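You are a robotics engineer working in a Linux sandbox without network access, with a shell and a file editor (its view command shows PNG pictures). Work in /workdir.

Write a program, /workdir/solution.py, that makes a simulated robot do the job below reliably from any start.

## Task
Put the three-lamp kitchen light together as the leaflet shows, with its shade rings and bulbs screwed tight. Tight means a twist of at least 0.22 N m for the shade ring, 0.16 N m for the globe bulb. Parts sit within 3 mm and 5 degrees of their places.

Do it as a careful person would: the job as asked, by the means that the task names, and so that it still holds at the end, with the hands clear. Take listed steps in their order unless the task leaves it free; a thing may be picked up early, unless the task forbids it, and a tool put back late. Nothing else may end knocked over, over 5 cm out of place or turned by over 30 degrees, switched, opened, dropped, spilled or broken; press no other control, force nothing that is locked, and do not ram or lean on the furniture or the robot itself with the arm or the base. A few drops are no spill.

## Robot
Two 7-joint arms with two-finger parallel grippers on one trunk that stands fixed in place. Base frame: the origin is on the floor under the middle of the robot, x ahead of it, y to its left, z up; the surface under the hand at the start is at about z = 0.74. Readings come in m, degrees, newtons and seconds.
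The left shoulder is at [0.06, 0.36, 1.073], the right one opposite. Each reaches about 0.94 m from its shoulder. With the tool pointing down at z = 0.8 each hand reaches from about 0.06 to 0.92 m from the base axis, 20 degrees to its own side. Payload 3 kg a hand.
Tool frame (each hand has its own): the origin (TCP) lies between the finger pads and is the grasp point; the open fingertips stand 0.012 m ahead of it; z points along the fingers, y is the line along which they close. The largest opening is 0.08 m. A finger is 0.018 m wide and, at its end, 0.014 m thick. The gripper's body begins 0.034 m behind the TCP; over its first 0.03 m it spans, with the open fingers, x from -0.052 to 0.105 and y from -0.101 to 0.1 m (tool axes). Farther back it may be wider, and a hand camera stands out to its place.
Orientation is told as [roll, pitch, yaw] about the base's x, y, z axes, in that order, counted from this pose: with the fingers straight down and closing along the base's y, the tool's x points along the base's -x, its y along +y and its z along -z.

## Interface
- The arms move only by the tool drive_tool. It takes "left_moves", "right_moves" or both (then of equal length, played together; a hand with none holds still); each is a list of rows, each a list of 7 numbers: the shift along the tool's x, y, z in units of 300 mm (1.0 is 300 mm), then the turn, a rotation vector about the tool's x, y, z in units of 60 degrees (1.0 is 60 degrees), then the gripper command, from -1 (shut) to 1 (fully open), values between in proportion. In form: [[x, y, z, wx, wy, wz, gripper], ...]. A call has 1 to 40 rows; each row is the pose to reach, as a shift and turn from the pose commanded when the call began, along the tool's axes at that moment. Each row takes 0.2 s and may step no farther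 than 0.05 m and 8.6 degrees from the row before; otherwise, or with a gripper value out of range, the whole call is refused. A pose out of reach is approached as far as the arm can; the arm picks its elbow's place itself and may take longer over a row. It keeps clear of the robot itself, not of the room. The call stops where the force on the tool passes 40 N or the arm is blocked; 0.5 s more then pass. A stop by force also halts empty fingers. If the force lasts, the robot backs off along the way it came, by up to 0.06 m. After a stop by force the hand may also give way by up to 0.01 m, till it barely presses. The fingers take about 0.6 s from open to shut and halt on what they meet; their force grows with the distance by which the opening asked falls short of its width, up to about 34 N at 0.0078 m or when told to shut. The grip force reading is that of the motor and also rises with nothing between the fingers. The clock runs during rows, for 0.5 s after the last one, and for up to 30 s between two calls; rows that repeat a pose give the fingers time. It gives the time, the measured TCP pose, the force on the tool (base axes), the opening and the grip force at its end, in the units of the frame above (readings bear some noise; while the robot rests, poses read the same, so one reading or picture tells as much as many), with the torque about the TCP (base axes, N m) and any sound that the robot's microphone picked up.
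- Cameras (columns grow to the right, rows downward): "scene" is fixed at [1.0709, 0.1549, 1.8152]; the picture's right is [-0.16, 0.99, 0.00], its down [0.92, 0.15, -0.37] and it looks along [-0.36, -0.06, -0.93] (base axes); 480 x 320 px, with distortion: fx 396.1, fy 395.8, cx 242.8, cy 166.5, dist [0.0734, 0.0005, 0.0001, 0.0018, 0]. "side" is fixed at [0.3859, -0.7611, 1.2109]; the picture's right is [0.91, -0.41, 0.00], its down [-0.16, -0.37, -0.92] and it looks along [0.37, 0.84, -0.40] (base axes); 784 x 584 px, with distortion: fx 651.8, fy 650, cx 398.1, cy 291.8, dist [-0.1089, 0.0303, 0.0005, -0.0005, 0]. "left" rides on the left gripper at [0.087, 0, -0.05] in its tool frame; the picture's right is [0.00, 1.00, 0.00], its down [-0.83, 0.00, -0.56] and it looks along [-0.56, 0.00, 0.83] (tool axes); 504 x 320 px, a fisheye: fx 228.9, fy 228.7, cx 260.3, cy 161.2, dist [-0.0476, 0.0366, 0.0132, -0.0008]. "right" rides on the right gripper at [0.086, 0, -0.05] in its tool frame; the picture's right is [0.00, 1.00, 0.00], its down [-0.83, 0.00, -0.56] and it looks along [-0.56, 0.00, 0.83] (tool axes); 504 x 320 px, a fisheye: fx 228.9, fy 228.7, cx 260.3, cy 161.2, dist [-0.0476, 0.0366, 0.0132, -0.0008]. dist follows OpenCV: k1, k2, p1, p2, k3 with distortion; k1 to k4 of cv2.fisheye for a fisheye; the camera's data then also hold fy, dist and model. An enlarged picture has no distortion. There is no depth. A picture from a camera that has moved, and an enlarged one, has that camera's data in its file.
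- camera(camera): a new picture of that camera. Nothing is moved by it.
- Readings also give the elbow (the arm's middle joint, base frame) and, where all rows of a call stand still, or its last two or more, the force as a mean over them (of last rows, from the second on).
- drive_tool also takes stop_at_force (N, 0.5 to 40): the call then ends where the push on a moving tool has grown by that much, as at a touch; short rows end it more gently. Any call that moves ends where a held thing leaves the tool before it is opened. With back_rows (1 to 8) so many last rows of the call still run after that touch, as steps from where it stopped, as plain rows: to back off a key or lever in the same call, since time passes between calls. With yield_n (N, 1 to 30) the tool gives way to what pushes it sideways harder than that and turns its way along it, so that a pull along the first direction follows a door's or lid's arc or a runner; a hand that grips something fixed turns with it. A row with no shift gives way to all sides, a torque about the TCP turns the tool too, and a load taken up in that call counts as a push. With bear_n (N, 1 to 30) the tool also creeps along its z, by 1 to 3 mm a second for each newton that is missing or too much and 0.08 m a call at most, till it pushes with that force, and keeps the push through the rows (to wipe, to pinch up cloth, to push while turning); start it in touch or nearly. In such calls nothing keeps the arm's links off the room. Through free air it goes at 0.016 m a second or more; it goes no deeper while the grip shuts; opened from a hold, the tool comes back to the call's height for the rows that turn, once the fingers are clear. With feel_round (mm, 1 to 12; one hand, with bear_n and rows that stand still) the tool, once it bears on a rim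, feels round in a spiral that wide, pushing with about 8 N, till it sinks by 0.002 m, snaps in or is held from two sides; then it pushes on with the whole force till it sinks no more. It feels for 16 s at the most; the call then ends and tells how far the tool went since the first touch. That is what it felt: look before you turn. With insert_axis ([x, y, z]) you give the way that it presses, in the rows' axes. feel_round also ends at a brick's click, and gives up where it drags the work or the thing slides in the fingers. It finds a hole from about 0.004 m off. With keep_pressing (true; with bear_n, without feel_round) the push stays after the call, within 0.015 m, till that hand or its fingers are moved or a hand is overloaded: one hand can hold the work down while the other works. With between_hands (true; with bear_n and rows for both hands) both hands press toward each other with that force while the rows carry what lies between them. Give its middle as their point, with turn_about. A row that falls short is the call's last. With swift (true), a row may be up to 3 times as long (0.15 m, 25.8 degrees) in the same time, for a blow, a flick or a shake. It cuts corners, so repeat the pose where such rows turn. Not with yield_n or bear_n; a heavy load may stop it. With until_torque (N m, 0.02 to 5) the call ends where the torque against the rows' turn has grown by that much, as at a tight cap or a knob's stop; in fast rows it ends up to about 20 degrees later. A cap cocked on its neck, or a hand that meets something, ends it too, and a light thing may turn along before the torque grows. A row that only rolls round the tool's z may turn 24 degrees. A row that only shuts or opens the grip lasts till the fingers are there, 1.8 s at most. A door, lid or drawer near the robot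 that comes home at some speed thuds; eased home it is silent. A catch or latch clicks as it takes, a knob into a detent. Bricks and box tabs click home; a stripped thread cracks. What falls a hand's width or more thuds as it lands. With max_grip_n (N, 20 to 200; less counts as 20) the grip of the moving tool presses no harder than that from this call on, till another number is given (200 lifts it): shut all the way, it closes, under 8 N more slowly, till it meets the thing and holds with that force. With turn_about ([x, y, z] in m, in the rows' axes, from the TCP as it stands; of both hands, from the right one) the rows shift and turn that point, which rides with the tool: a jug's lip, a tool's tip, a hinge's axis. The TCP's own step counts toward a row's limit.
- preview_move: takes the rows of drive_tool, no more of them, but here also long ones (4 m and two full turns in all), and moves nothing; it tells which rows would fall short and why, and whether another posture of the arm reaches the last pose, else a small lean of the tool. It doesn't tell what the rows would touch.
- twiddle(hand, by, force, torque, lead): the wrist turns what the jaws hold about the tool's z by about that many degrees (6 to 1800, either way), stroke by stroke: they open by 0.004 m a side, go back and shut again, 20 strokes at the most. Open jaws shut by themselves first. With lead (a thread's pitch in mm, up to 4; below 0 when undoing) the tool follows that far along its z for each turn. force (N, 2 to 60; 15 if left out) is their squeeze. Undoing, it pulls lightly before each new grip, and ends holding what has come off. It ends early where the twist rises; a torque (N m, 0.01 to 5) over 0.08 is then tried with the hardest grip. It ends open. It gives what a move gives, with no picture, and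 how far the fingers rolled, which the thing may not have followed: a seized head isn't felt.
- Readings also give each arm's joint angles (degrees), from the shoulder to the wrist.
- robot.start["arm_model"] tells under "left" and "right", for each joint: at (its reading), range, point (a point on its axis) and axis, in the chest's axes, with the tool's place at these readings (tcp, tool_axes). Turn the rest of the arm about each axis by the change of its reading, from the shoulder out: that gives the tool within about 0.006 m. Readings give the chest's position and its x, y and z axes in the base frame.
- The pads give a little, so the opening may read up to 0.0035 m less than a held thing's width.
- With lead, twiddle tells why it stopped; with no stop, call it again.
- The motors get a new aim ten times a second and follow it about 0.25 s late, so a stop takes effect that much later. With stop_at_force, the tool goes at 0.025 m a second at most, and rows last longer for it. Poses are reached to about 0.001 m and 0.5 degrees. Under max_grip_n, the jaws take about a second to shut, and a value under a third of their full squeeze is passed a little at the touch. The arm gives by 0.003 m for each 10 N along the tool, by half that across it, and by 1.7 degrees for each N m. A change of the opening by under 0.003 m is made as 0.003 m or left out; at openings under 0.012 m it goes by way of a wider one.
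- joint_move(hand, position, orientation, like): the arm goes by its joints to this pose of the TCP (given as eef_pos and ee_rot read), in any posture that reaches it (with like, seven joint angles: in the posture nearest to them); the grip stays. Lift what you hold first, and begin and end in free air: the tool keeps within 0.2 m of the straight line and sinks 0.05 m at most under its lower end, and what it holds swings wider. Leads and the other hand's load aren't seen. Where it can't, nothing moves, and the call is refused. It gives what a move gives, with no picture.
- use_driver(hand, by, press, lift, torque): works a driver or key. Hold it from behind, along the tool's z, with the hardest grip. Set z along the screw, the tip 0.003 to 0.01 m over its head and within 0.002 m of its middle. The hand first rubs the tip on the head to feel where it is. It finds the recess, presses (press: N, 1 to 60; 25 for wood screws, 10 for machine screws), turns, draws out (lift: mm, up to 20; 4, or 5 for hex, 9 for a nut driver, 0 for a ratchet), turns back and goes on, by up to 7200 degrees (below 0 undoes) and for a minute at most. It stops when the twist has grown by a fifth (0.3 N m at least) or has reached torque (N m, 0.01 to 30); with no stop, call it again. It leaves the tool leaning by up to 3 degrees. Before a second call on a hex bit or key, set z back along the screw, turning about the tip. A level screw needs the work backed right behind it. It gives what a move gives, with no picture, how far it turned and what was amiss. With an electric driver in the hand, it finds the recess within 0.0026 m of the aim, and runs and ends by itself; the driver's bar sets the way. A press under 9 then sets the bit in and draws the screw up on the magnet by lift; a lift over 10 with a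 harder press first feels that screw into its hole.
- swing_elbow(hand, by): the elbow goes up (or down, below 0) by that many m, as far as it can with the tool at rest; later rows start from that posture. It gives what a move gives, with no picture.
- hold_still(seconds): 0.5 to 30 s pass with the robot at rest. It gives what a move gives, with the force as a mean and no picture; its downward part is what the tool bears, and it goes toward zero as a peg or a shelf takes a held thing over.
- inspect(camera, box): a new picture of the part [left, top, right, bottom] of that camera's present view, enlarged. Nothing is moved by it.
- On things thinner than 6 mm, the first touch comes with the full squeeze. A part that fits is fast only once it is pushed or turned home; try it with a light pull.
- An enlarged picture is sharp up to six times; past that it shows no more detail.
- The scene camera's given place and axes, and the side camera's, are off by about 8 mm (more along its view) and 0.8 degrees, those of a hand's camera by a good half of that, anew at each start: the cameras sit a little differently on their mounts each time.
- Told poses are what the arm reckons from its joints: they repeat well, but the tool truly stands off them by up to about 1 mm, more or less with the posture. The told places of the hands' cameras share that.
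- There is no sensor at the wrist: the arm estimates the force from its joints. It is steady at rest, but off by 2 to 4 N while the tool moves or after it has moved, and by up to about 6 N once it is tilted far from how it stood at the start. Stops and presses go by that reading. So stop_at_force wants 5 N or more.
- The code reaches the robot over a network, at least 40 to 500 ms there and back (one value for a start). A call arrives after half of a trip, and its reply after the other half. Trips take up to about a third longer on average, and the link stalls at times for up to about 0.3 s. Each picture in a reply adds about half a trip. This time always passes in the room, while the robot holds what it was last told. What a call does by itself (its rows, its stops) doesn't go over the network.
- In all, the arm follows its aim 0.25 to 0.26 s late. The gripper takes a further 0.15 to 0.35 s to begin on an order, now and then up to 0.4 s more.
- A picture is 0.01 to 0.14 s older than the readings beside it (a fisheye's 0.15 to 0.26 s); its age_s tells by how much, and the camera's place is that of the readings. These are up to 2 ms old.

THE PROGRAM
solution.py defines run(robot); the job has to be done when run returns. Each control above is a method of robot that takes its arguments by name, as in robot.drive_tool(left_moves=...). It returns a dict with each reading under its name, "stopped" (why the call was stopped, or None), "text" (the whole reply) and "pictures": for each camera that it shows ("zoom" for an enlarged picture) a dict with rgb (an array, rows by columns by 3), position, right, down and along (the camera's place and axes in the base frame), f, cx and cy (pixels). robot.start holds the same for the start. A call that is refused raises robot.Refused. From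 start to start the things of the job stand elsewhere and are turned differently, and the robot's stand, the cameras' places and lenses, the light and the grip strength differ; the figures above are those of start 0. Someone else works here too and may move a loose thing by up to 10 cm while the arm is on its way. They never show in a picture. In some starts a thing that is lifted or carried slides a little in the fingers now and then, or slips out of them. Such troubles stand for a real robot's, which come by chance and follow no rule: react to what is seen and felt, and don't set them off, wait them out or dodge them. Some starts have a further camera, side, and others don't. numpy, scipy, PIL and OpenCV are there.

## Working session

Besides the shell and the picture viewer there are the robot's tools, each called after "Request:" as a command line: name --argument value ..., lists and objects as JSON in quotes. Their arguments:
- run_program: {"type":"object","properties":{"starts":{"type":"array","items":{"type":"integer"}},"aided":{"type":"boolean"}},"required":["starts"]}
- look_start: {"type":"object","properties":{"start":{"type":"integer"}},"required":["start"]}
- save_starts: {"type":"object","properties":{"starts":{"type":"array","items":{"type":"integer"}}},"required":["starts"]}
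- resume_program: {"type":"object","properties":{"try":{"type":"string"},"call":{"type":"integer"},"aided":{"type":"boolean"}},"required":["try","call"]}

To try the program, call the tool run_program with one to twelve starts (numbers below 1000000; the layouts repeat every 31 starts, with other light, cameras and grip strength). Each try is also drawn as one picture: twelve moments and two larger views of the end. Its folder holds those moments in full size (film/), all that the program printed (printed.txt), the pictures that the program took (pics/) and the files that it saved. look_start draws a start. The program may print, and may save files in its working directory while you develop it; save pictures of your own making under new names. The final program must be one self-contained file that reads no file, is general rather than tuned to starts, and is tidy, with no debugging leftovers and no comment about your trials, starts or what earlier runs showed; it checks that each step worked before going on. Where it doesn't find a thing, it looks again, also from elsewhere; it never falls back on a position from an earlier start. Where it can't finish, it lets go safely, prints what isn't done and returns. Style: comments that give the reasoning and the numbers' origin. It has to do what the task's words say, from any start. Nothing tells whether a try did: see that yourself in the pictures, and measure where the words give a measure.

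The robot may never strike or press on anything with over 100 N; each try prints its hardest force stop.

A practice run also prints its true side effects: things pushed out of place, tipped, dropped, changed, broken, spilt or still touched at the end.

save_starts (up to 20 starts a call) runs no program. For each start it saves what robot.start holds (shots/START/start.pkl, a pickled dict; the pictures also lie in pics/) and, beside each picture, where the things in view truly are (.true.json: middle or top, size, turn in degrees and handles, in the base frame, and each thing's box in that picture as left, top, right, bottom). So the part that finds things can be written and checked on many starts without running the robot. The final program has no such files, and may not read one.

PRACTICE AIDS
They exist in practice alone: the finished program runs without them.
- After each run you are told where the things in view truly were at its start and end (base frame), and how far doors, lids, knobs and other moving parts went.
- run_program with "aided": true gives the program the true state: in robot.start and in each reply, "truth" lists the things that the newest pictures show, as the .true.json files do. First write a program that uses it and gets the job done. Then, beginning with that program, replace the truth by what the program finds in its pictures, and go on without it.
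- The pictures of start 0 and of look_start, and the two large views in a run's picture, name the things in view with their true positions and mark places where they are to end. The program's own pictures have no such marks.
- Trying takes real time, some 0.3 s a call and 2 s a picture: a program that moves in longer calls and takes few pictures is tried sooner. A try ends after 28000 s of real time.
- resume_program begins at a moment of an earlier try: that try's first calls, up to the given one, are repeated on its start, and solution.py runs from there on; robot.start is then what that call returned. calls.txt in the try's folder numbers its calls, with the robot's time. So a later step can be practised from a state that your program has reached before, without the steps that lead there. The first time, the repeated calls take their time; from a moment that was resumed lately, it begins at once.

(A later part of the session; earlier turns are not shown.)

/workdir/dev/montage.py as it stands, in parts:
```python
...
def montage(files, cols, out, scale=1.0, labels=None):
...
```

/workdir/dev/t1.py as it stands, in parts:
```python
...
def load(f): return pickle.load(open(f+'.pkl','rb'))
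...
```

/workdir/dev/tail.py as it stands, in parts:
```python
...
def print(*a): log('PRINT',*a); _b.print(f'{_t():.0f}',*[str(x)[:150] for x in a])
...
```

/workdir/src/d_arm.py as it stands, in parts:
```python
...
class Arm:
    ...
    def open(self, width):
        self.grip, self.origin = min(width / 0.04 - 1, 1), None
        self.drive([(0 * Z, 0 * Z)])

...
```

```bash
cd /workdir; for s in 4 10 5; do echo == $s; grep -E "PROBE|YAW|until_torque|PRINT" runs/016_start$s/log.txt | sed -e 's/the torque grew.*//' | cut -c1-330 | head -75; done
```

```text
== 4
 160.6   c92 l n15 {'until_torque': 0.32} [756.1 -4.6 860.3] [0.0 -0.2 159.3] j7 -161.8 F [2.6 1.0 1.2] Tz 0.01 w 52.6 20.6  
 165.9 YAW after open ring 18.0 tool yaw 159.4
 171.2   c97 l n15 {'until_torque': 0.32} [755.6 -4.8 858.1] [-0.1 0.1 159.2] j7 -161.0 F [-1.0 1.6 0.4] Tz 0.08 w 52.2 19.9  
 177.1 YAW after open ring 117.0 tool yaw 159.3
 182.4   c102 l n15 {'until_torque': 0.32} [755.4 -4.9 856.2] [-0.1 -0.2 158.9] j7 -161.8 F [-0.7 0.1 1.7] Tz 0.1 w 53.3 19.3  
 187.1 YAW after open ring -143.0 tool yaw 158.9
 192.2   c107 l n15 {'until_torque': 0.32} [755.3 -5.0 853.5] [0.0 -0.1 159.2] j7 -160.9 F [-0.1 1.2 0.5] Tz 0.06 w 52.9 19.3  
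 197.1 YAW after open ring -43.0 tool yaw 159.2
 202.4   c112 l n15 {'until_torque': 0.32} [755.7 -4.5 853.2] [-0.1 -0.2 -163.5] j7 -125.6 F [-0.7 1.2 0.9] Tz 0.1 w 52.6 21.2 STOP stopped in row 14 (left hand): 
 206.8 YAW after open ring 96.0 tool yaw -163.5
 212.2   c117 l n15 {'until_torque': 0.32} [755.3 -4.6 853.4] [0.0 0.1 46.5] j7 73.4 F [-0.5 0.5 1.4] Tz -0.04 w 52.2 21.3 STOP stopped in row 2 (left hand): 
 214.6 YAW after open ring 96.0 tool yaw 46.5
 218.1   c122 l n15 {'until_torque': 0.32} [755.5 -3.9 853.7] [0.0 0.0 71.2] j7 96.6 F [-0.8 1.7 2.5] Tz -0.25 w 52.9 19.9 STOP stopped in row 2 (left hand): 
 220.2 YAW after open ring 96.0 tool yaw 71.7
 246.3 YAW after open ring 94.0 tool yaw 43.8
 246.3 PROBE forward after screw ring step 2 F 25.4 y0 96.0 
   PROBE T [-0.04 0.68 0.63 0.62 0.52 0.54 0.36 0.30 0.28 0.33 0.41 0.55 0.90 0.77 0.88] 0.07 
   PROBE yaw [0 0 0 0 0 -1 -1 -1 -1 -1 -1 -1 -1 -1 -1] 
   PROBE w [52.6 52.9 52.9 52.9 52.9 52.9 52.6 52.6 52.2 51.8 51.5 51.5 51.5 51.8 52.2]
 266.6 YAW after open ring 97.0 tool yaw 63.9
 266.6 PROBE back ring step -2 F 27.2 y0 94.0 
   PROBE T [0.15 -0.04 -0.01 -0.32 -0.51 -0.56 -0.57 -0.51 -0.54 -0.38 -0.38] 0.05 
   PROBE yaw [0 0 0 1 1 1 2 2 2 2 3] 
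   PROBE w [52.2 51.8 51.5 51.5 51.5 51.8 51.8 52.2 52.6 52.6 52.9]
 272.1 PROBE slow stroke 40 no stop: T 0.03
 273.3 YAW after open ring 96.0 tool yaw 23.5
 293.5 YAW after open ring 117.0 tool yaw 43.6
 293.5 PROBE back after slow stroke ring step -2 F 24.2 y0 96.0 
   PROBE T [-0.09 -0.51 -0.19 -0.18 -0.15 -0.04 -0.03 0.12 0.01 0.06 0.00] 0.03 
   PROBE yaw [0 2 4 6 8 11 13 15 17 19 21] 
   PROBE w [51.5 51.5 51.5 51.5 51.5 51.5 51.5 51.5 51.5 51.5 51.5]
 295.9   c216 l n22 {'until_torque': 0.32} [755.6 -4.1 853.8] [0.1 0.2 26.5] j7 54.3 F [-0.4 -0.2 1.4] Tz -0.18 w 51.5 24.4 STOP stopped in row 7 (left hand): 
 298.0 PROBE slow stroke with stop: T -0.18
 299.3 YAW after open ring 100.0 tool yaw 27.0
 319.4 YAW after open ring 120.0 tool yaw 46.8
 319.4 PROBE back after slow stop ring step -2 F 24.9 y0 100.0 
   PROBE T [0.01 -0.09 0.04 0.03 0.11 0.06 0.15 0.03 0.07 0.06 -0.06] -0.01 
   PROBE yaw [0 2 4 6 8 10 12 14 16 18 20] 
   PROBE w [51.5 51.5 51.5 51.5 51.5 51.5 51.5 51.5 51.5 51.5 51.5]
 332.4 PROBE twiddle 45, -1.65] | right_ft_torque: [0.09, 0.09, -0.02] | right_gripper_width: 0.0198 | right_finger_force: 0.0 | right_joint angles: [-7.1, -18.1, -11.4, 141.2, -4.1, 56.9, 2.9] | right_elbow: [0.037, -0.3728, 1.398] | chest position: [0.0002, -0.0001, 1.0729] | chest axes: [[1.0, 0.0, 0.0], [0.0, 1.0, 0.0], [0.0
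 334.0 YAW after open ring 100.0 tool yaw 25.3
 353.4 YAW after open ring 119.0 tool yaw 45.1
 353.4 PROBE back after twiddle ring step -2 F 27.3 y0 100.0 
   PROBE T [-0.01 -0.35 -0.17 -0.20 0.01 -0.02 -0.17 -0.20 -0.04 -0.08 -0.06] -0.03 
   PROBE yaw [0 1 3 5 7 10 11 14 15 18 19] 
   PROBE w [51.5 51.5 51.5 51.5 51.5 51.5 51.5 51.5 51.5 51.5 51.5]
 359.6 PROBE hard stroke 60 no stop: T 0.69 F 40.1
 360.9 YAW after open ring 92.0 tool yaw -14.9
 393.8   c295 r n15 {'until_torque': 0.32} [752.9 -3.4 884.8] [0.1 0.1 -46.3] j7 69.2 F [1.7 2.1 1.4] Tz 0.11 w 46.8 19.7  
 399.9 YAW after open bulb -22.0 tool yaw -46.3
 404.8   c300 r n14 {'until_torque': 0.32} [753.4 -4.0 883.3] [0.0 0.0 60.0] j7 -30.6 F [1.6 -3.1 0.1] Tz 0.25 w 46.8 21.0 STOP stopped in row 9 (right hand): 
 409.9 YAW after open bulb -174.0 tool yaw 60.0
 414.8   c306 r n15 {'until_torque': 0.32} [753.3 -5.9 880.9] [-0.1 0.0 -46.1] j7 69.5 F [1.5 -4.7 3.3] Tz 0.25 w 47.2 25.5  
 421.7 YAW after open bulb -78.0 tool yaw -46.1
 427.0   c311 r n14 {'until_torque': 0.32} [753.3 -4.4 878.6] [0.2 0.1 -46.0] j7 69.7 F [2.8 0.0 1.2] Tz -0.11 w 46.1 18.9  
 431.7 YAW after open bulb 24.0 tool yaw -46.0
 437.0   c316 r n14 {'until_torque': 0.32} [753.1 -4.4 878.0] [0.0 -0.1 65.4] j7 -35.1 F [1.1 -3.0 1.0] Tz 0.0 w 45.4 18.2 STOP stopped in row 9 (right hand): 
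 440.7 YAW after open bulb -106.0 tool yaw 65.4
 446.2   c322 r n15 {'until_torque': 0.32} [752.9 -5.1 877.6] [0.1 0.1 -158.1] j7 -164.4 F [0.2 -1.4 0.9] Tz 0.06 w 46.1 28.1 STOP stopped in row 3 (right hand): 
 448.4 YAW after open bulb -104.0 tool yaw -158.1
 452.2   c327 r n15 {'until_torque': 0.32} [752.8 -5.4 877.9] [0.1 0.1 -151.6] j7 -170.6 F [1.6 -3.5 0.5] Tz -0.15 w 44.6 18.3 STOP stopped in row 3 (right hand): 
 454.6 YAW after open bulb -107.0 tool yaw -151.3
 481.2 YAW after open bulb -120.0 tool yaw -179.1
 481.2 PROBE forward after screw bulb step 2 F 27.0 y0 -107.0 
   PROBE T [0.02 0.15 0.19 0.28 0.30 0.36 0.29 0.33 0.84 1.07 1.12 0.77 0.77 0.72 0.71] 0.03 
   PROBE yaw [0 -1 -3 -5 -7 -9 -11 -12 -13 -13 -13 -13 -13 -13 -13] 
   PROBE w [44.6 44.6 44.6 44.6 44.6 44.6 44.6 44.6 44.6 45.0 45.4 45.7 45.7 46.1 46.1]
 501.4 YAW after open bulb -101.0 tool yaw -159.4
 501.4 PROBE back bulb step -2 F 24.1 y0 -120.0 
   PROBE T [0.00 -0.25 -0.23 -0.23 -0.24 -0.30 -0.32 -0.36 -0.26 -0.22 -0.20] -0.07 
   PROBE yaw [0 1 3 5 7 9 11 13 15 17 19] 
   PROBE w [46.1 46.1 46.1 46.1 46.1 46.1 46.1 46.1 46.1 46.1 46.1]
 507.5 PROBE slow stroke 40 no stop: T 0.62
 508.6 YAW after open bulb -120.0 tool yaw 160.5
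 528.8 YAW after open bulb -101.0 tool yaw -179.3
== 10
 155.5   c89 r n15 {'until_torque': 0.32} [746.2 -25.5 861.3] [0.1 0.0 -42.7] j7 68.1 F [1.7 -1.8 0.7] Tz -0.03 w 53.1 22.3  
 161.3 YAW after open ring -18.0 tool yaw -42.8
 166.4   c94 r n14 {'until_torque': 0.32} [745.8 -25.3 858.1] [0.1 0.0 -42.8] j7 67.9 F [-0.9 -2.6 0.2] Tz 0.05 w 52.8 21.5  
 171.9 YAW after open ring 85.0 tool yaw -42.7
 177.3   c99 r n14 {'until_torque': 0.32} [745.5 -25.0 857.0] [-0.1 -0.1 -43.1] j7 68.1 F [0.1 -0.6 1.4] Tz 0.02 w 52.5 21.3  
 181.8 YAW after open ring -172.0 tool yaw -43.1
 187.4   c104 r n14 {'until_torque': 0.32} [745.8 -25.4 854.6] [0.1 0.2 -42.6] j7 67.2 F [-0.8 -0.8 0.2] Tz -0.06 w 53.1 22.0  
 193.9 YAW after open ring -69.0 tool yaw -42.6
 199.0   c109 r n14 {'until_torque': 0.32} [746.0 -25.7 853.1] [0.0 0.0 -21.7] j7 48.3 F [-1.1 -2.1 -1.7] Tz 0.06 w 53.5 20.7 STOP stopped in row 14 (right hand): 
 203.2 YAW after open ring 68.0 tool yaw -21.8
 208.6   c114 r n14 {'until_torque': 0.32} [746.0 -25.4 853.3] [0.0 0.1 -157.8] j7 -161.8 F [0.0 -0.5 -1.5] Tz -0.04 w 51.5 18.1 STOP stopped in row 3 (right hand): 
 211.0 YAW after open ring 66.0 tool yaw -157.8
 215.7   c120 r n15 {'until_torque': 0.32} [746.0 -25.6 853.1] [-0.1 0.0 -141.6] j7 -177.5 F [-1.4 -1.8 -0.8] Tz 0.11 w 52.5 17.0 STOP stopped in row 2 (right hand): 
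 218.0 YAW after open ring 58.0 tool yaw -141.8
 245.4 YAW after open ring 57.0 tool yaw -169.6
 245.4 PROBE forward after screw ring step 2 F 20.5 y0 58.0 
   PROBE T [0.09 0.62 0.54 0.41 0.38 0.21 0.18 0.33 0.00 0.12 0.08 -0.08 -0.15 0.39 0.20] -0.13 
   PROBE yaw [0 0 -1 -1 -1 -1 -1 -1 -1 -1 -1 -1 -1 -1 -1] 
   PROBE w [52.1 52.1 52.5 52.8 52.8 53.1 53.1 52.8 52.8 52.8 52.5 52.1 51.8 51.5 51.5]
 266.1 YAW after open ring 74.0 tool yaw -149.8
 266.1 PROBE back ring step -2 F 23.0 y0 57.0 
   PROBE T [0.20 -0.04 -0.52 -0.31 0.15 -0.20 0.09 0.14 0.20 0.04 0.15] 0.16 
   PROBE yaw [0 0 0 2 4 6 8 10 13 15 17] 
   PROBE w [51.5 51.5 51.5 51.5 51.5 51.5 51.5 51.5 51.5 51.5 51.5]
 271.7 PROBE slow stroke 40 no stop: T 0.31
 272.8 YAW after open ring 58.0 tool yaw 170.2
 293.2 YAW after open ring 59.0 tool yaw -169.7
 293.2 PROBE back after slow stroke ring step -2 F 20.3 y0 58.0 
   PROBE T [-0.08 -0.60 -0.70 -0.32 -0.51 -0.41 -0.23 -0.16 -0.20 -0.11 0.07] -0.03 
   PROBE yaw [0 0 0 1 1 1 1 1 1 1 1] 
   PROBE w [52.5 52.5 52.8 52.8 52.8 52.8 52.8 52.8 52.5 52.1 52.1]
 295.4   c214 r n22 {'until_torque': 0.32} [746.6 -25.4 853.0] [0.1 0.1 -169.7] j7 -151.1 F [-1.5 -1.1 -0.9] Tz 0.05 w 51.8 22.3 STOP stopped in row 2 (right hand): 
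 296.4 PROBE slow stroke with stop: T 0.05
 297.6 YAW after open ring 59.0 tool yaw -169.6
 317.9 YAW after open ring 76.0 tool yaw -149.8
 317.9 PROBE back after slow stop ring step -2 F 20.6 y0 59.0 
   PROBE T [0.27 -0.09 -0.37 -0.40 -0.27 -0.05 0.04 -0.05 -0.04 0.02 -0.08] 0.01 
   PROBE yaw [0 0 0 2 4 6 8 10 12 14 16] 
   PROBE w [51.8 51.5 51.5 51.5 51.5 51.5 51.5 51.5 51.5 51.5 51.5]
 331.3 PROBE twiddle -0.4, -2.31] | right_ft_torque: [0.16, -0.28, 0.14] | right_gripper_width: 0.0653 | right_finger_force: 0.0 | right_joint angles: [5.9, 59.6, 32.4, 65.8, -31.3, 62.9, -155.5] | right_elbow: [0.3621, -0.2841, 1.1728] | chest position: [-0.0001, 0.0, 1.073] | chest axes: [[1.0, 0.0, 0.0], [0.0, 1.0, 0.0], [0.0
 332.9 YAW after open ring 59.0 tool yaw -165.2
 352.6 YAW after open ring 79.0 tool yaw -145.3
 352.6 PROBE back after twiddle ring step -2 F 26.0 y0 59.0 
   PROBE T [-0.14 -0.46 -0.39 -0.18 -0.18 -0.14 -0.11 -0.10 -0.08 -0.08 -0.14] -0.03 
   PROBE yaw [0 2 4 6 8 10 12 14 16 18 20] 
   PROBE w [51.2 51.2 51.2 51.2 51.2 51.2 51.2 51.2 51.2 51.2 51.2]
 359.3 PROBE hard stroke 60 no stop: T -0.19 F 37.2
 361.0 YAW after open ring 52.0 tool yaw 153.6
 364.4 PRINT Setback: the ring does not sit right
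 407.4 PRINT Setback: the left hand has met something
 443.2 PRINT Setback: the left hand has met something
 479.1 PRINT Setback: the left hand has met something
 514.4 PRINT Setback: the left hand has met something
 549.9 PRINT Setback: the left hand has met something
 549.9 PRINT Could not  asm: a step failed six times
 556.5 PRINT Not done: left sleeve, middle sleeve, left shade, middle shade, left ring, middle ring, right ring, left bulb, middle bulb, right bulb
== 5
 183.5   c93 l n15 {'until_torque': 0.32} [749.9 -14.9 860.2] [0.0 -0.1 158.5] j7 -161.1 F [-3.0 -0.2 -1.3] Tz -0.11 w 53.1 19.9  
 189.7 YAW after open ring -16.0 tool yaw 158.8
 196.0   c98 l n15 {'until_torque': 0.32} [749.7 -14.9 858.4] [0.1 -0.2 157.8] j7 -161.4 F [-2.8 -0.2 -0.2] Tz -0.18 w 51.8 18.1  
 201.4 YAW after open ring 83.0 tool yaw 158.0
 208.0   c103 l n15 {'until_torque': 0.32} [749.9 -14.9 856.1] [0.1 -0.1 157.9] j7 -161.8 F [-0.3 0.9 -1.2] Tz -0.04 w 53.1 19.1  
 215.3 YAW after open ring -177.0 tool yaw 158.0
 221.5   c108 l n15 {'until_torque': 0.32} [749.9 -15.1 854.1] [0.0 -0.2 157.8] j7 -161.5 F [-2.8 0.1 -0.2] Tz 0.01 w 53.2 18.4  
 227.2 YAW after open ring -77.0 tool yaw 158.0
 233.7   c113 l n15 {'until_torque': 0.32} [750.1 -15.3 852.9] [0.0 -0.6 -162.7] j7 -123.5 F [-1.9 -0.8 -1.0] Tz -0.15 w 53.1 16.6 STOP stopped in row 14 (left hand): 
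 238.7 YAW after open ring 68.0 tool yaw -162.7
 244.3   c118 l n15 {'until_torque': 0.32} [750.1 -14.6 852.5] [0.1 0.4 47.1] j7 75.5 F [-0.4 1.9 -1.1] Tz 0.33 w 51.8 28.3 STOP stopped in row 3 (left hand): 
 247.1 YAW after open ring 64.0 tool yaw 46.6
 251.1   c123 l n15 {'until_torque': 0.32} [749.5 -15.4 853.4] [0.1 0.3 69.1] j7 96.3 F [-0.4 1.4 -1.0] Tz -0.25 w 52.6 30.7 STOP stopped in row 2 (left hand): 
 253.6 YAW after open ring 64.0 tool yaw 69.7
 289.3 YAW after open ring 63.0 tool yaw 42.7
 289.3 PROBE forward after screw ring step 2 F 29.1 y0 64.0 
   PROBE T [0.02 0.52 0.56 0.38 0.20 0.24 0.09 0.18 0.00 -0.07 0.16 0.54 0.83 0.80 0.80] 0.07 
   PROBE yaw [0 0 0 0 0 0 0 0 0 0 0 0 -1 -1 -1] 
   PROBE w [52.6 52.6 52.8 52.9 52.8 52.8 52.6 52.4 51.9 51.7 51.5 51.4 51.5 51.7 51.9]
 316.6 YAW after open ring 74.0 tool yaw 61.3
 316.6 PROBE back ring step -2 F 29.5 y0 63.0 
   PROBE T [0.07 0.13 -0.03 -0.33 -0.40 -0.70 -0.65 -0.43 -0.31 -0.13 -0.04] -0.01 
   PROBE yaw [0 0 0 0 0 0 2 4 6 9 11] 
   PROBE w [51.9 51.9 51.5 51.4 51.4 51.5 51.7 51.7 51.7 51.7 51.7]
 320.5 PROBE slow stroke 40 no stop: T -0.29
 321.9 YAW after open ring 70.0 tool yaw 57.5
 348.9 YAW after open ring 91.0 tool yaw 77.5
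 348.9 PROBE back after slow stroke ring step -2 F 30.3 y0 70.0 
   PROBE T [0.03 -0.06 -0.03 -0.01 0.03 0.05 0.12 0.14 0.13 0.14 0.11] 0.13 
   PROBE yaw [0 2 5 7 9 11 13 15 17 19 21] 
   PROBE w [51.7 51.7 51.5 51.5 51.5 51.5 51.5 51.5 51.5 51.5 51.5]
 351.6   c217 l n22 {'until_torque': 0.32} [749.0 -14.8 853.3] [0.1 0.1 53.2] j7 81.2 F [3.2 1.5 -2.6] Tz -0.41 w 51.2 30.2 STOP stopped in row 10 (left hand): 
 354.5 PROBE slow stroke with stop: T -0.41
 355.9 YAW after open ring 68.0 tool yaw 53.8
 383.1 YAW after open ring 88.0 tool yaw 73.5
 383.1 PROBE back after slow stop ring step -2 F 31.3 y0 68.0 
   PROBE T [0.04 -0.28 -0.18 -0.12 -0.09 -0.12 -0.07 0.00 -0.01 0.03 0.01] 0.03 
   PROBE yaw [0 1 4 6 8 10 12 14 16 18 20] 
   PROBE w [51.4 51.4 51.4 51.4 51.4 51.4 51.4 51.4 51.4 51.4 51.4]
 396.8 PROBE twiddle 7, -0.16] | right_gripper_width: 0.0204 | right_finger_force: 0.1 | right_joint angles: [-7.9, -18.6, -10.4, 141.4, -3.9, 57.1, 3.2] | right_elbow: [0.034, -0.3719, 1.3979] | chest position: [-0.0001, 0.0002, 1.0731] | chest axes: [[1.0, 0.0, 0.0], [0.0, 1.0, 0.0], [0.0, 0.0, 1.0]] | stops so far: 1, the har
 398.9 YAW after open ring 67.0 tool yaw 52.7
 426.5 YAW after open ring 87.0 tool yaw 72.6
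 426.5 PROBE back after twiddle ring step -2 F 30.9 y0 67.0 
   PROBE T [-0.11 -0.31 -0.14 -0.06 0.04 -0.03 -0.02 -0.02 -0.03 -0.05 0.02] 0.04 
   PROBE yaw [0 2 4 6 8 10 12 14 16 18 20] 
   PROBE w [51.4 51.2 51.2 51.2 51.2 51.2 51.2 51.2 51.2 51.2 51.2]
 433.3 PROBE hard stroke 60 no stop: T 0.83 F 31.3
 434.8 YAW after open ring 63.0 tool yaw 12.9
 437.2 PRINT Setback: the ring does not sit right
 463.5 PRINT Setback: the fingers met something beside the ring
 486.6 PRINT Setback: the fingers met something beside the ring
 508.5 PRINT Setback: the fingers met something beside the ring
 530.2 PRINT Setback: the fingers met something beside the ring
 551.8 PRINT Setback: the fingers met something beside the ring
 551.8 PRINT Could not  asm: a step failed six times
 557.1 PRINT Not done: left sleeve, middle sleeve, left shade, middle shade, left ring, middle ring, right ring, left bulb, middle bulb, right bulb
```

```bash
cd /workdir && grep -E "PROBE|YAW|until_torque|PRINT" runs/016_start4/log.txt | sed -e 's/the torque grew.*//' | cut -c1-330 | tail -n +74; grep -h -i "heard\|crack" runs/016*/log.txt | head; echo; grep -A45 "hard stroke" runs/016_start5/log.txt | cut -c1-200 | head -120
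```

```text
 508.6 YAW after open bulb -120.0 tool yaw 160.5
 528.8 YAW after open bulb -101.0 tool yaw -179.3
 528.8 PROBE back after slow stroke bulb step -2 F 24.0 y0 -120.0 
   PROBE T [0.02 -0.24 -0.23 -0.18 -0.13 -0.07 -0.10 -0.11 0.01 0.08 0.05] 0.19 
   PROBE yaw [0 2 4 5 7 9 11 13 15 17 19] 
   PROBE w [45.4 45.4 45.4 45.4 45.4 45.4 45.4 45.4 45.4 45.4 45.4]
 531.2   c421 r n22 {'until_torque': 0.32} [753.1 -5.5 877.7] [0.0 0.0 160.8] j7 -125.5 F [-1.0 -2.5 1.2] Tz -0.12 w 45.4 25.4 STOP stopped in row 9 (right hand): 
 534.7 PROBE slow stroke with stop: T -0.12
 536.0 YAW after open bulb -119.0 tool yaw 161.4
 556.2 YAW after open bulb -101.0 tool yaw -178.9
 556.2 PROBE back after slow stop bulb step -2 F 23.7 y0 -119.0 
   PROBE T [0.03 -0.32 -0.26 -0.23 -0.20 -0.21 -0.10 -0.10 -0.06 -0.01 -0.01] 0.08 
   PROBE yaw [0 1 3 5 6 9 11 13 15 16 18] 
   PROBE w [45.4 45.4 45.4 45.4 45.4 45.4 45.4 45.4 45.4 45.4 45.4]
 570.3 PROBE twiddle , 0.85] | right_ft_torque: [-0.21, 0.24, 0.04] | right_gripper_width: 0.0684 | right_finger_force: 0.1 | right_joint angles: [14.3, 58.9, 22.5, 58.8, -21.1, 65.9, -126.6] | right_elbow: [0.3529, -0.2531, 1.1708] | chest position: [0.0002, -0.0001, 1.0729] | chest axes: [[1.0, 0.0, 0.0], [0.0, 1.0, 0.0], [0.0
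 571.8 YAW after open bulb -120.0 tool yaw 161.9
 591.9 YAW after open bulb -101.0 tool yaw -178.1
 591.9 PROBE back after twiddle bulb step -2 F 23.8 y0 -120.0 
   PROBE T [0.00 -0.24 -0.22 -0.26 -0.25 -0.28 -0.21 -0.29 -0.23 -0.24 -0.24] -0.12 
   PROBE yaw [0 2 3 5 7 9 11 13 15 17 19] 
   PROBE w [45.4 45.4 45.4 45.0 45.0 45.0 45.0 45.0 45.0 45.0 45.0]
 597.9 PROBE hard stroke 60 no stop: T 1.22 F 40.9
 599.2 YAW after open bulb -154.0 tool yaw 122.0
 607.0 PRINT Not done: left sleeve, middle sleeve, left shade, middle shade, left ring, middle ring, left bulb, middle bulb

 433.3 PROBE hard stroke 60 no stop: T 0.83 F 31.3
 433.3   c278 l n1  [749.2 -15.5 853.2] [0.0 0.0 12.9] j7 43.0 F [0.5 3.4 -1.3] Tz -0.09 w 67.8 0.0  
 434.8 YAW after open ring 63.0 tool yaw 12.9
 434.8 > look_at_socket left ring 2
 434.8   c280 l n5  [749.3 -15.2 898.1] [0.0 0.0 12.9] j7 43.0 F [0.9 1.2 -2.1] Tz -0.11 w 67.8 0.0  
 437.2  fit ring v281 <genexpr> sup 0.77 d [-5.2 -0.7 -2.1] ax [-0.1 0.0] dT[-1.1 0.6 -0.1] tilt 0
 437.2  fit ring v281 <genexpr> sup 0.29 d [-4.7 -0.8 -5.0] ax [3.2 2.4] dT[-0.2 0.9 6.0] tilt 0
 437.2  fit ring v281 <genexpr> sup 0.09 d [2.4 0.5 1.5] ax [0.1 -0.6] dT[6.4 1.8 21.5] tilt 0
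 437.2 PRINT Setback: the ring does not sit right
 437.2 > let_go
 437.2   c282 r n1  [470.2 -500.1 1050.6] [0.0 0.1 -18.9] j7 3.2 F [0.1 0.4 0.0] Tz -0.15 w 36.5 0.1  
 439.3 > survey
 439.3 > look_at_socket left ring 2
 439.3   c283 l n17  [750.1 -14.2 898.0] [0.0 0.0 -28.8] j7 3.1 F [0.2 1.8 0.1] Tz -0.07 w 79.7 0.1  
 443.5  fit ring v284 <genexpr> sup 0.71 d [-5.2 -0.4 -2.2] ax [-0.0 -0.1] dT[-1.2 0.9 -0.2] tilt 0
 443.5  fit ring v284 <genexpr> sup 0.26 d [-4.4 -0.9 -5.5] ax [3.5 -0.7] dT[0.1 0.4 5.4] tilt 0
 443.5  fit ring v284 <genexpr> sup 0.06 d [0.4 -1.9 0.4] ax [-1.4 0.8] dT[4.2 -0.5 20.4] tilt 0
 443.5   c285 l n12  [680.6 120.4 1060.0] [0.1 0.0 -0.3] j7 22.4 F [2.8 0.5 -1.4] Tz -0.09 w 79.7 0.0  
 447.4   c287 l n10  [680.9 399.9 1060.0] [-0.1 0.0 0.0] j7 -4.2 F [-1.2 1.6 -0.8] Tz -0.03 w 79.7 0.0  
 450.9   c289 l n17  [620.2 -160.4 1059.7] [0.0 -0.1 0.0] j7 45.9 F [1.8 2.1 0.1] Tz -0.22 w 79.7 0.2  
 455.7    ring [745 -15 831] [-0.00 -0.00 1.00]
 455.7    shade [636 462 740] [0.00 0.00 1.00]
 455.7    shade [876 472 740] [0.00 0.00 1.00]
 455.7    sleeve [652 320 740] [0.00 0.00 1.00]
 455.7    sleeve [636 242 740] [0.00 0.00 1.00]
 455.7    ring [632 -80 740] [0.00 0.00 1.00]
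 455.7    ring [668 6 740] [0.00 0.00 1.00]
 455.7    bulb [612 -162 744] [0.00 0.00 1.00]
 455.7    bulb [618 -226 744] [0.00 0.00 1.00]
 455.7    bulb [624 -292 744] [0.00 0.00 1.00]
 455.7    front 0.548
 455.7 > install ring 2
 455.7 > take left ring[745 -15 831]
 455.7   c291 l n14  [744.1 -15.4 877.0] [-0.1 0.1 -28.9] j7 4.2 F [0.7 1.9 -0.2] Tz 0.02 w 67.8 0.0  
 460.6  search ring v292 take sup 0.79 d [0.3 -0.4 0.0] ax [0.0 0.0] dT[-0.9 0.5 -0.2] tilt 0
 460.6   c293 l n5 {'stop_at_force': 7} [745.2 -14.8 849.4] [-0.1 0.1 -29.0] j7 4.2 F [-0.8 2.2 -0.8] Tz -0.11 w 67.8 0.0 STOP stopped in row 5 (left hand): the force on the tool changed by as much as
 463.5 PRINT Setback: the fingers met something beside the ring
 463.5 > let_go
 463.5   c294 r n1  [470.1 -500.1 1050.6] [0.0 0.1 -18.9] j7 3.2 F [0.7 0.3 0.2] Tz -0.15 w 52.5 0.0  
 464.9 > survey
 464.9 > look_at_socket left ring 2
 464.9   c295 l n5  [744.9 -14.5 897.9] [-0.1 0.1 -29.0] j7 3.9 F [0.6 2.2 -0.3] Tz -0.08 w 67.8 0.1  
 466.8  fit ring v296 <genexpr> sup 0.69 d [-5.0 -0.7 -2.5] ax [-0.1 0.3] dT[-1.0 0.7 -0.5] tilt 0
 466.8  fit ring v296 <genexpr> sup 0.28 d [-4.9 -0.7 -4.8] ax [6.0 -2.2] dT[-0.0 0.3 6.2] tilt 0
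 466.8  fit ring v296 <genexpr> sup 0.10 d [-0.0 -1.8 3.6] ax [2.8 -0.7] dT[4.4 -0.6 23.6] tilt 0
 466.8   c297 l n12  [679.6 119.9 1060.1] [-0.1 -0.2 0.1] j7 23.3 F [0.9 0.9 0.3] Tz -0.13 w 79.7 0.1  
```

```bash
cd /workdir
grep -H -i -E "left the|slipp|no longer in|leaves" runs/01[2-6]*/log.txt | grep STOP | sed -e 's#runs/##; s#/log.txt##' | cut -c1-260; echo; grep -H "PRINT Setback" runs/01[345]*/log.txt | sed -e 's#runs/##; s#/log.txt##' | cut -c1-200
```

```text
013_start3: 111.0   c66 l n15  [640.2 333.4 882.5] [-0.1 -0.1 27.3] j7 30.3 F [0.3 -0.9 -1.1] Tz 0.12 w 0.0 0.1 STOP stopped in row 5 (left hand): the held thing left the tool; the commanded pose is now the measured one 
013_start3: 240.4   c142 l n20  [581.0 456.2 851.2] [-0.2 -0.1 -79.8] j7 -96.9 F [0.8 -0.7 0.2] Tz 0.1 w 0.0 28.4 STOP stopped in row 4 (left hand): the held thing left the tool; the commanded pose is now the measured one 
013_start6: 509.6   c281 r n17  [634.8 -311.3 898.8] [0.2 0.0 40.9] j7 -32.0 F [1.6 -0.2 0.7] Tz 0.1 w 26.7 0.0 STOP stopped in row 4 (right hand): the held thing left the tool; the commanded pose is now the measured one 
013_start8: 122.1   c72 l n16  [702.0 268.7 918.3] [0.0 0.2 -8.1] j7 1.4 F [1.1 1.2 -1.8] Tz 0.03 w 34.3 0.0 STOP stopped in row 6 (left hand): the held thing left the tool; the commanded pose is now the measured one 
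013_start8: 145.4   c88 l n16  [701.7 251.3 882.0] [0.3 0.0 -9.5] j7 2.8 F [0.9 0.1 0.8] Tz -0.07 w 0.0 19.9 STOP stopped in row 5 (left hand): the held thing left the tool; the commanded pose is now the measured one 
013_start8: 300.6   c178 l n20  [584.7 490.7 877.0] [-0.2 -0.1 -76.0] j7 -96.0 F [0.8 -0.1 -0.2] Tz -0.07 w 0.0 17.5 STOP stopped in row 5 (left hand): the held thing left the tool; the commanded pose is now the measured one 
014_start0:  36.6   c19 r n14  [673.7 -287.8 898.4] [0.1 0.0 54.9] j7 -45.1 F [-0.4 0.5 0.5] Tz 0.12 w 24.8 0.0 STOP stopped in row 4 (right hand): the held thing left the tool; the commanded pose is now the measured one 
014_start34: 233.5   c139 r n14  [599.7 -318.6 905.8] [0.0 0.0 58.4] j7 -51.2 F [-1.1 0.0 -0.3] Tz 0.0 w 14.1 0.0 STOP stopped in row 5 (right hand): the held thing left the tool; the commanded pose is now the measured one 
014_start34: 247.2   c149 r n14  [610.2 -188.2 924.1] [-0.1 -0.2 53.2] j7 -31.7 F [-0.6 0.5 -0.9] Tz -0.05 w 0.0 7.1 STOP stopped in row 5 (right hand): the held thing left the tool; the commanded pose is now the measured one 
014_start34: 368.0   c219 l n15  [640.5 334.2 872.7] [-0.1 0.0 -62.5] j7 -62.2 F [-1.5 0.7 -0.4] Tz 0.22 w 0.0 1.1 STOP stopped in row 5 (left hand): the held thing left the tool; the commanded pose is now the measured one 
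014_start37: 183.0   c102 r n14  [634.9 -312.9 912.4] [0.0 0.3 40.6] j7 -34.4 F [0.4 -3.0 1.1] Tz 0.0 w 22.1 0.0 STOP stopped in row 5 (right hand): the held thing left the tool; the commanded pose is now the measured one 
014_start68:  30.5   c19 r n14  [656.2 -250.8 928.5] [-0.1 0.2 40.5] j7 -27.2 F [1.9 0.8 -0.9] Tz 0.0 w 22.5 0.0 STOP stopped in row 6 (right hand): the held thing left the tool; the commanded pose is now the measured one 
014_start68: 365.2   c211 l n15  [605.3 -41.6 790.9] [0.0 0.1 -36.3] j7 8.2 F [-0.9 -0.4 1.0] Tz -0.12 w 21.5 0.0 STOP stopped in row 15 (left hand): the held thing left the tool; the commanded pose is now the measured one 
014_start68: 426.4   c245 l n15  [723.0 138.7 890.8] [0.2 0.1 -18.6] j7 3.3 F [-0.4 -0.7 1.5] Tz -0.06 w 26.0 0.1 STOP stopped in row 5 (left hand): the held thing left the tool; the commanded pose is now the measured one 
015_start15:  72.3   c43 l n16  [636.7 177.6 899.4] [0.0 -0.2 -53.6] j7 -30.8 F [-2.2 0.1 1.1] Tz 0.01 w 9.3 0.0 STOP stopped in row 5 (left hand): the held thing left the tool; the commanded pose is now the measured one 
015_start16: 735.6   c369 l n12  [774.9 157.4 940.2] [0.0 0.2 -15.7] j7 -1.9 F [0.7 0.8 0.2] Tz -0.2 w 31.3 0.2 STOP stopped in row 11 (left hand): the held thing left the tool; the commanded pose is now the measured one 
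015_start21: 205.1   c112 r n20  [794.8 -327.8 921.6] [-0.2 0.0 118.8] j7 -107.3 F [-1.9 -0.7 0.6] Tz -0.16 w 0.0 21.8 STOP stopped in row 6 (right hand): the held thing left the tool; the commanded pose is now the measured one 
015_start9:  75.8   c43 l n16  [676.1 246.8 899.6] [0.0 -0.1 -28.5] j7 -15.0 F [0.1 -0.2 1.6] Tz -0.17 w 36.3 0.0 STOP stopped in row 5 (left hand): the held thing left the tool; the commanded pose is now the measured one 

013_start11: 134.2 PRINT Setback: the ring is no longer where it was
013_start11: 476.0 PRINT Setback: the ring does not come tight
013_start11: 525.5 PRINT Setback: the ring does not go on
013_start11: 538.7 PRINT Setback: the left hand has no room at the ring
013_start11: 549.9 PRINT Setback: the left hand has no room at the ring
013_start12: 510.8 PRINT Setback: the ring does not come tight
013_start12: 561.8 PRINT Setback: the ring does not go on
013_start12: 576.1 PRINT Setback: no ring is to be seen
013_start12: 588.2 PRINT Setback: the left hand has no room at the ring
013_start18: 230.7 PRINT Setback: the left hand has no room at the ring
013_start18: 245.6 PRINT Setback: the left hand has no room at the ring
013_start18: 256.9 PRINT Setback: the left hand has no room at the ring
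013_start18: 267.1 PRINT Setback: the left hand has no room at the ring
013_start2:  90.3 PRINT Setback: the sleeve is no longer where it was
013_start2: 407.2 PRINT Setback: the ring does not come tight
013_start2: 453.9 PRINT Setback: the ring does not go on
013_start2: 486.6 PRINT Setback: the left arm does not get to its aim
013_start2: 501.6 PRINT Setback: no ring is to be seen
013_start28: 259.5 PRINT Setback: the left hand has no room at the ring
013_start3: 112.5 PRINT Setback: the left arm was stopped: stopped in row 5 (left hand): the held thing left the tool; the commanded pose is now the measured one
013_start3: 178.1 PRINT Setback: the shade is no longer where it was
013_start3: 241.7 PRINT Setback: the left arm was stopped: stopped in row 4 (left hand): the held thing left the tool; the commanded pose is now the measured one
013_start6: 511.3 PRINT Setback: the right arm was stopped: stopped in row 4 (right hand): the held thing left the tool; the commanded pose is now the measured one
013_start8: 123.8 PRINT Setback: the left arm was stopped: stopped in row 6 (left hand): the held thing left the tool; the commanded pose is now the measured one
013_start8: 146.9 PRINT Setback: the left arm was stopped: stopped in row 5 (left hand): the held thing left the tool; the commanded pose is now the measured one
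013_start8: 302.0 PRINT Setback: the left arm was stopped: stopped in row 5 (left hand): the held thing left the tool; the commanded pose is now the measured one
013_start8: 800.3 PRINT Setback: the bulb does not sit right
013_start8: 825.2 PRINT Setback: the socket is not where it was
013_start8: 842.0 PRINT Setback: the bulb is no longer where it was
013_start8: 857.6 PRINT Setback: the bulb is no longer where it was
015_start15:  74.0 PRINT Setback: the left arm was stopped: stopped in row 5 (left hand): the held thing left the tool; the commanded pose is now the measured one
015_start16: 738.5 PRINT Setback: the left arm was stopped: stopped in row 11 (left hand): the held thing left the tool; the commanded pose is now the measured one
015_start16: 757.2 PRINT Setback: the bulb is no longer where it was
015_start16: 776.4 PRINT Setback: the bulb is no longer where it was
015_start16: 795.4 PRINT Setback: the bulb is no longer where it was
015_start16: 814.7 PRINT Setback: the bulb is no longer where it was
015_start16: 833.9 PRINT Setback: the bulb is no longer where it was
015_start20: 826.3 PRINT Setback: the fingers met something beside the bulb
015_start21: 206.8 PRINT Setback: the right arm was stopped: stopped in row 6 (right hand): the held thing left the tool; the commanded pose is now the measured one
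015_start5: 123.1 PRINT Setback: the sleeve is no longer where it was
015_start9:  77.6 PRINT Setback: the left arm was stopped: stopped in row 5 (left hand): the held thing left the tool; the commanded pose is now the measured one
```

```bash
cd /workdir && python3 - <<'E'
import pickle,glob
d='runs/015_start16'
D=pickle.load(open(d+'/dbg.pkl','rb'))
ns=sorted(D['views'])
F=[f for f in sorted(glob.glob(f'{d}/pics/*.png'),key=lambda f:int(f.split('/')[-1].split('_')[0])) if '/000_' not in f]
for n,f in zip(ns,F):
    if 369<n<392:
        print(n,f,D['views'][n]['pos'].round(3),[t for t in D['views'][n]['truth'] if t['name']=='globe bulb' and t['tilt']>5])
E
grep -B12 -A3 "c369 " runs/015_start16/log.txt | cut -c1-180; cat dev/montage.py
```

```text
372 runs/015_start16/pics/422_zoom.png [ 0.755 -0.002  0.951] [{'name': 'globe bulb', 'centre': [0.778, 0.121, 0.86], 'size': [0.047, 0.047, 0.077], 'yaw': -81.0, 'tilt': 78, 'foot_top_z': [0.821, 0.899]}]
374 runs/015_start16/pics/424_left.png [0.679 0.12  1.059] [{'name': 'globe bulb', 'centre': [0.778, 0.121, 0.86], 'size': [0.047, 0.047, 0.077], 'yaw': -81.0, 'tilt': 78, 'foot_top_z': [0.821, 0.899]}]
376 runs/015_start16/pics/426_left.png [0.68 0.4  1.06] [{'name': 'globe bulb', 'centre': [0.778, 0.121, 0.86], 'size': [0.047, 0.047, 0.077], 'yaw': -81.0, 'tilt': 78, 'foot_top_z': [0.821, 0.899]}]
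378 runs/015_start16/pics/428_left.png [ 0.62  -0.16   1.059] [{'name': 'globe bulb', 'centre': [0.778, 0.121, 0.86], 'size': [0.047, 0.047, 0.077], 'yaw': -81.0, 'tilt': 78, 'foot_top_z': [0.821, 0.899]}]
380 runs/015_start16/pics/431_zoom.png [ 0.52  -0.184  0.851] [{'name': 'globe bulb', 'centre': [0.778, 0.121, 0.86], 'size': [0.047, 0.047, 0.077], 'yaw': -81.0, 'tilt': 78, 'foot_top_z': [0.821, 0.899]}]
382 runs/015_start16/pics/433_zoom.png [ 0.755 -0.001  0.95 ] [{'name': 'globe bulb', 'centre': [0.778, 0.121, 0.86], 'size': [0.047, 0.047, 0.077], 'yaw': -81.0, 'tilt': 78, 'foot_top_z': [0.821, 0.899]}]
384 runs/015_start16/pics/435_left.png [0.679 0.12  1.06 ] [{'name': 'globe bulb', 'centre': [0.778, 0.121, 0.86], 'size': [0.047, 0.047, 0.077], 'yaw': -81.0, 'tilt': 78, 'foot_top_z': [0.821, 0.899]}]
386 runs/015_start16/pics/437_left.png [0.68 0.4  1.06] [{'name': 'globe bulb', 'centre': [0.778, 0.121, 0.86], 'size': [0.047, 0.047, 0.077], 'yaw': -81.0, 'tilt': 78, 'foot_top_z': [0.821, 0.899]}]
388 runs/015_start16/pics/439_left.png [ 0.62 -0.16  1.06] [{'name': 'globe bulb', 'centre': [0.778, 0.121, 0.86], 'size': [0.047, 0.047, 0.077], 'yaw': -81.0, 'tilt': 78, 'foot_top_z': [0.821, 0.899]}]
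390 runs/015_start16/pics/441_zoom.png [ 0.52  -0.18   0.851] [{'name': 'globe bulb', 'centre': [0.778, 0.121, 0.86], 'size': [0.047, 0.047, 0.077], 'yaw': -81.0, 'tilt': 78, 'foot_top_z': [0.821, 0.899]}]
 715.7  fit bulb v360 look_in_hand sup 0.58 d [-1.3 2.6 -0.6] ax [-3.4 7.4] dT[0.9 -2.7 0.6] tilt 0
 715.7  search socket v360 put_on sup 0.70 d [-0.7 -1.4 0.0] ax [0.0 0.0] dT[-0.5 -0.8 0.0]
 715.7   c361 r n5  [754.9 -1.3 906.2] [0.0 0.0 27.1] j7 3.0 F [-0.1 -2.6 0.5] Tz -0.04 w 47.0 21.6  
 717.9   c362 r n5 {'stop_at_force': 7} [754.6 -1.5 887.3] [0.0 0.0 27.1] j7 3.1 F [0.5 -1.8 -1.0] Tz -0.09 w 47.0 21.6 STOP stopped in row 5 (right hand): the force on the tool ch
 719.9   c363 r n1  [754.6 -1.5 887.3] [0.0 0.0 27.1] j7 3.1 F [0.9 -1.5 -0.2] Tz -0.08 w 61.8 0.2  
 721.2 > take left bulb[755 -2 834]
 721.2   c364 r n21  [470.2 -500.3 1051.2] [0.1 -0.1 -19.0] j7 3.4 F [0.3 -1.0 -0.2] Tz -0.26 w 61.8 0.0  
 726.1   c365 l n17  [754.2 -2.1 940.1] [-0.3 0.2 -27.8] j7 -0.5 F [-1.0 -0.1 0.2] Tz -0.02 w 62.1 0.1  
 730.3  search bulb v366 take sup 0.78 d [0.1 0.3 0.0] ax [0.0 0.0] dT[0.4 -0.2 -0.5] tilt 0
 730.3   c367 l n5 {'stop_at_force': 7} [754.3 -1.8 887.0] [0.0 0.1 -27.4] j7 0.0 F [0.6 -0.8 1.9] Tz 0.02 w 62.1 0.0  
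 733.7   c368 l n1 {'max_grip_n': 22} [754.7 -1.3 887.4] [0.0 0.0 -27.4] j7 0.0 F [0.5 1.2 1.9] Tz 0.02 w 46.4 21.0  
 735.6 > put_on left bulb[-1 0 53] 1
 735.6   c369 l n12  [774.9 157.4 940.2] [0.0 0.2 -15.7] j7 -1.9 F [0.7 0.8 0.2] Tz -0.2 w 31.3 0.2 STOP stopped in row 11 (left hand): the held thing left the tool; the commanded 
 738.5 PRINT Setback: the left arm was stopped: stopped in row 11 (left hand): the held thing left the tool; the commanded pose is now the measured one
 738.5 > let_go
 738.5   c370 l n1  [775.1 157.5 940.1] [-0.1 0.2 -15.7] j7 -1.9 F [0.4 0.4 0.1] Tz -0.14 w 47.3 0.0  
import sys, cv2, numpy as np
def montage(files, cols, out, scale=1.0, labels=None):
    ims=[]
    for i,f in enumerate(files):
        im=cv2.imread(f) if isinstance(f,str) else f
        if im is None: im=np.zeros((100,100,3),np.uint8)
        if scale!=1: im=cv2.resize(im,None,fx=scale,fy=scale,interpolation=cv2.INTER_AREA if scale<1 else cv2.INTER_CUBIC)
        im=im.copy()
        if labels: cv2.putText(im,str(labels[i]),(4,16),cv2.FONT_HERSHEY_SIMPLEX,0.55,(0,0,255),2)
        ims.append(im)
    h=max(i.shape[0] for i in ims); w=max(i.shape[1] for i in ims)
    rows=(len(ims)+cols-1)//cols
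    M=np.zeros((rows*h,cols*w,3),np.uint8)
    for k,im in enumerate(ims):
        r,c=divmod(k,cols); M[r*h:r*h+im.shape[0],c*w:c*w+im.shape[1]]=im
    cv2.imwrite(out,M)
```

```bash
cd /workdir && python3 - <<'E'
import sys; sys.path.insert(0,'dev')
from montage import montage
import cv2
p='runs/015_start16/pics/'
ims=[cv2.resize(cv2.imread(p+'424_left.png'),None,fx=1.6,fy=1.6,interpolation=cv2.INTER_CUBIC),cv2.resize(cv2.imread(p+'428_left.png'),None,fx=1.6,fy=1.6,interpolation=cv2.INTER_CUBIC),cv2.imread(p+'422_zoom.png'),cv2.imread(p+'431_zoom.png')]
print([i.shape for i in ims])
montage(ims,2,'tmp/m.png')
E
ls runs/015_start16/film
```

```text
[(512, 806, 3), (512, 806, 3), (504, 504, 3), (504, 504, 3)]
00_0s.png
01_37s.png
02_63s.png
03_102s.png
04_149s.png
05_193s.png
06_270s.png
07_338s.png
08_469s.png
09_646s.png
10_716s.png
11_840s.png
```

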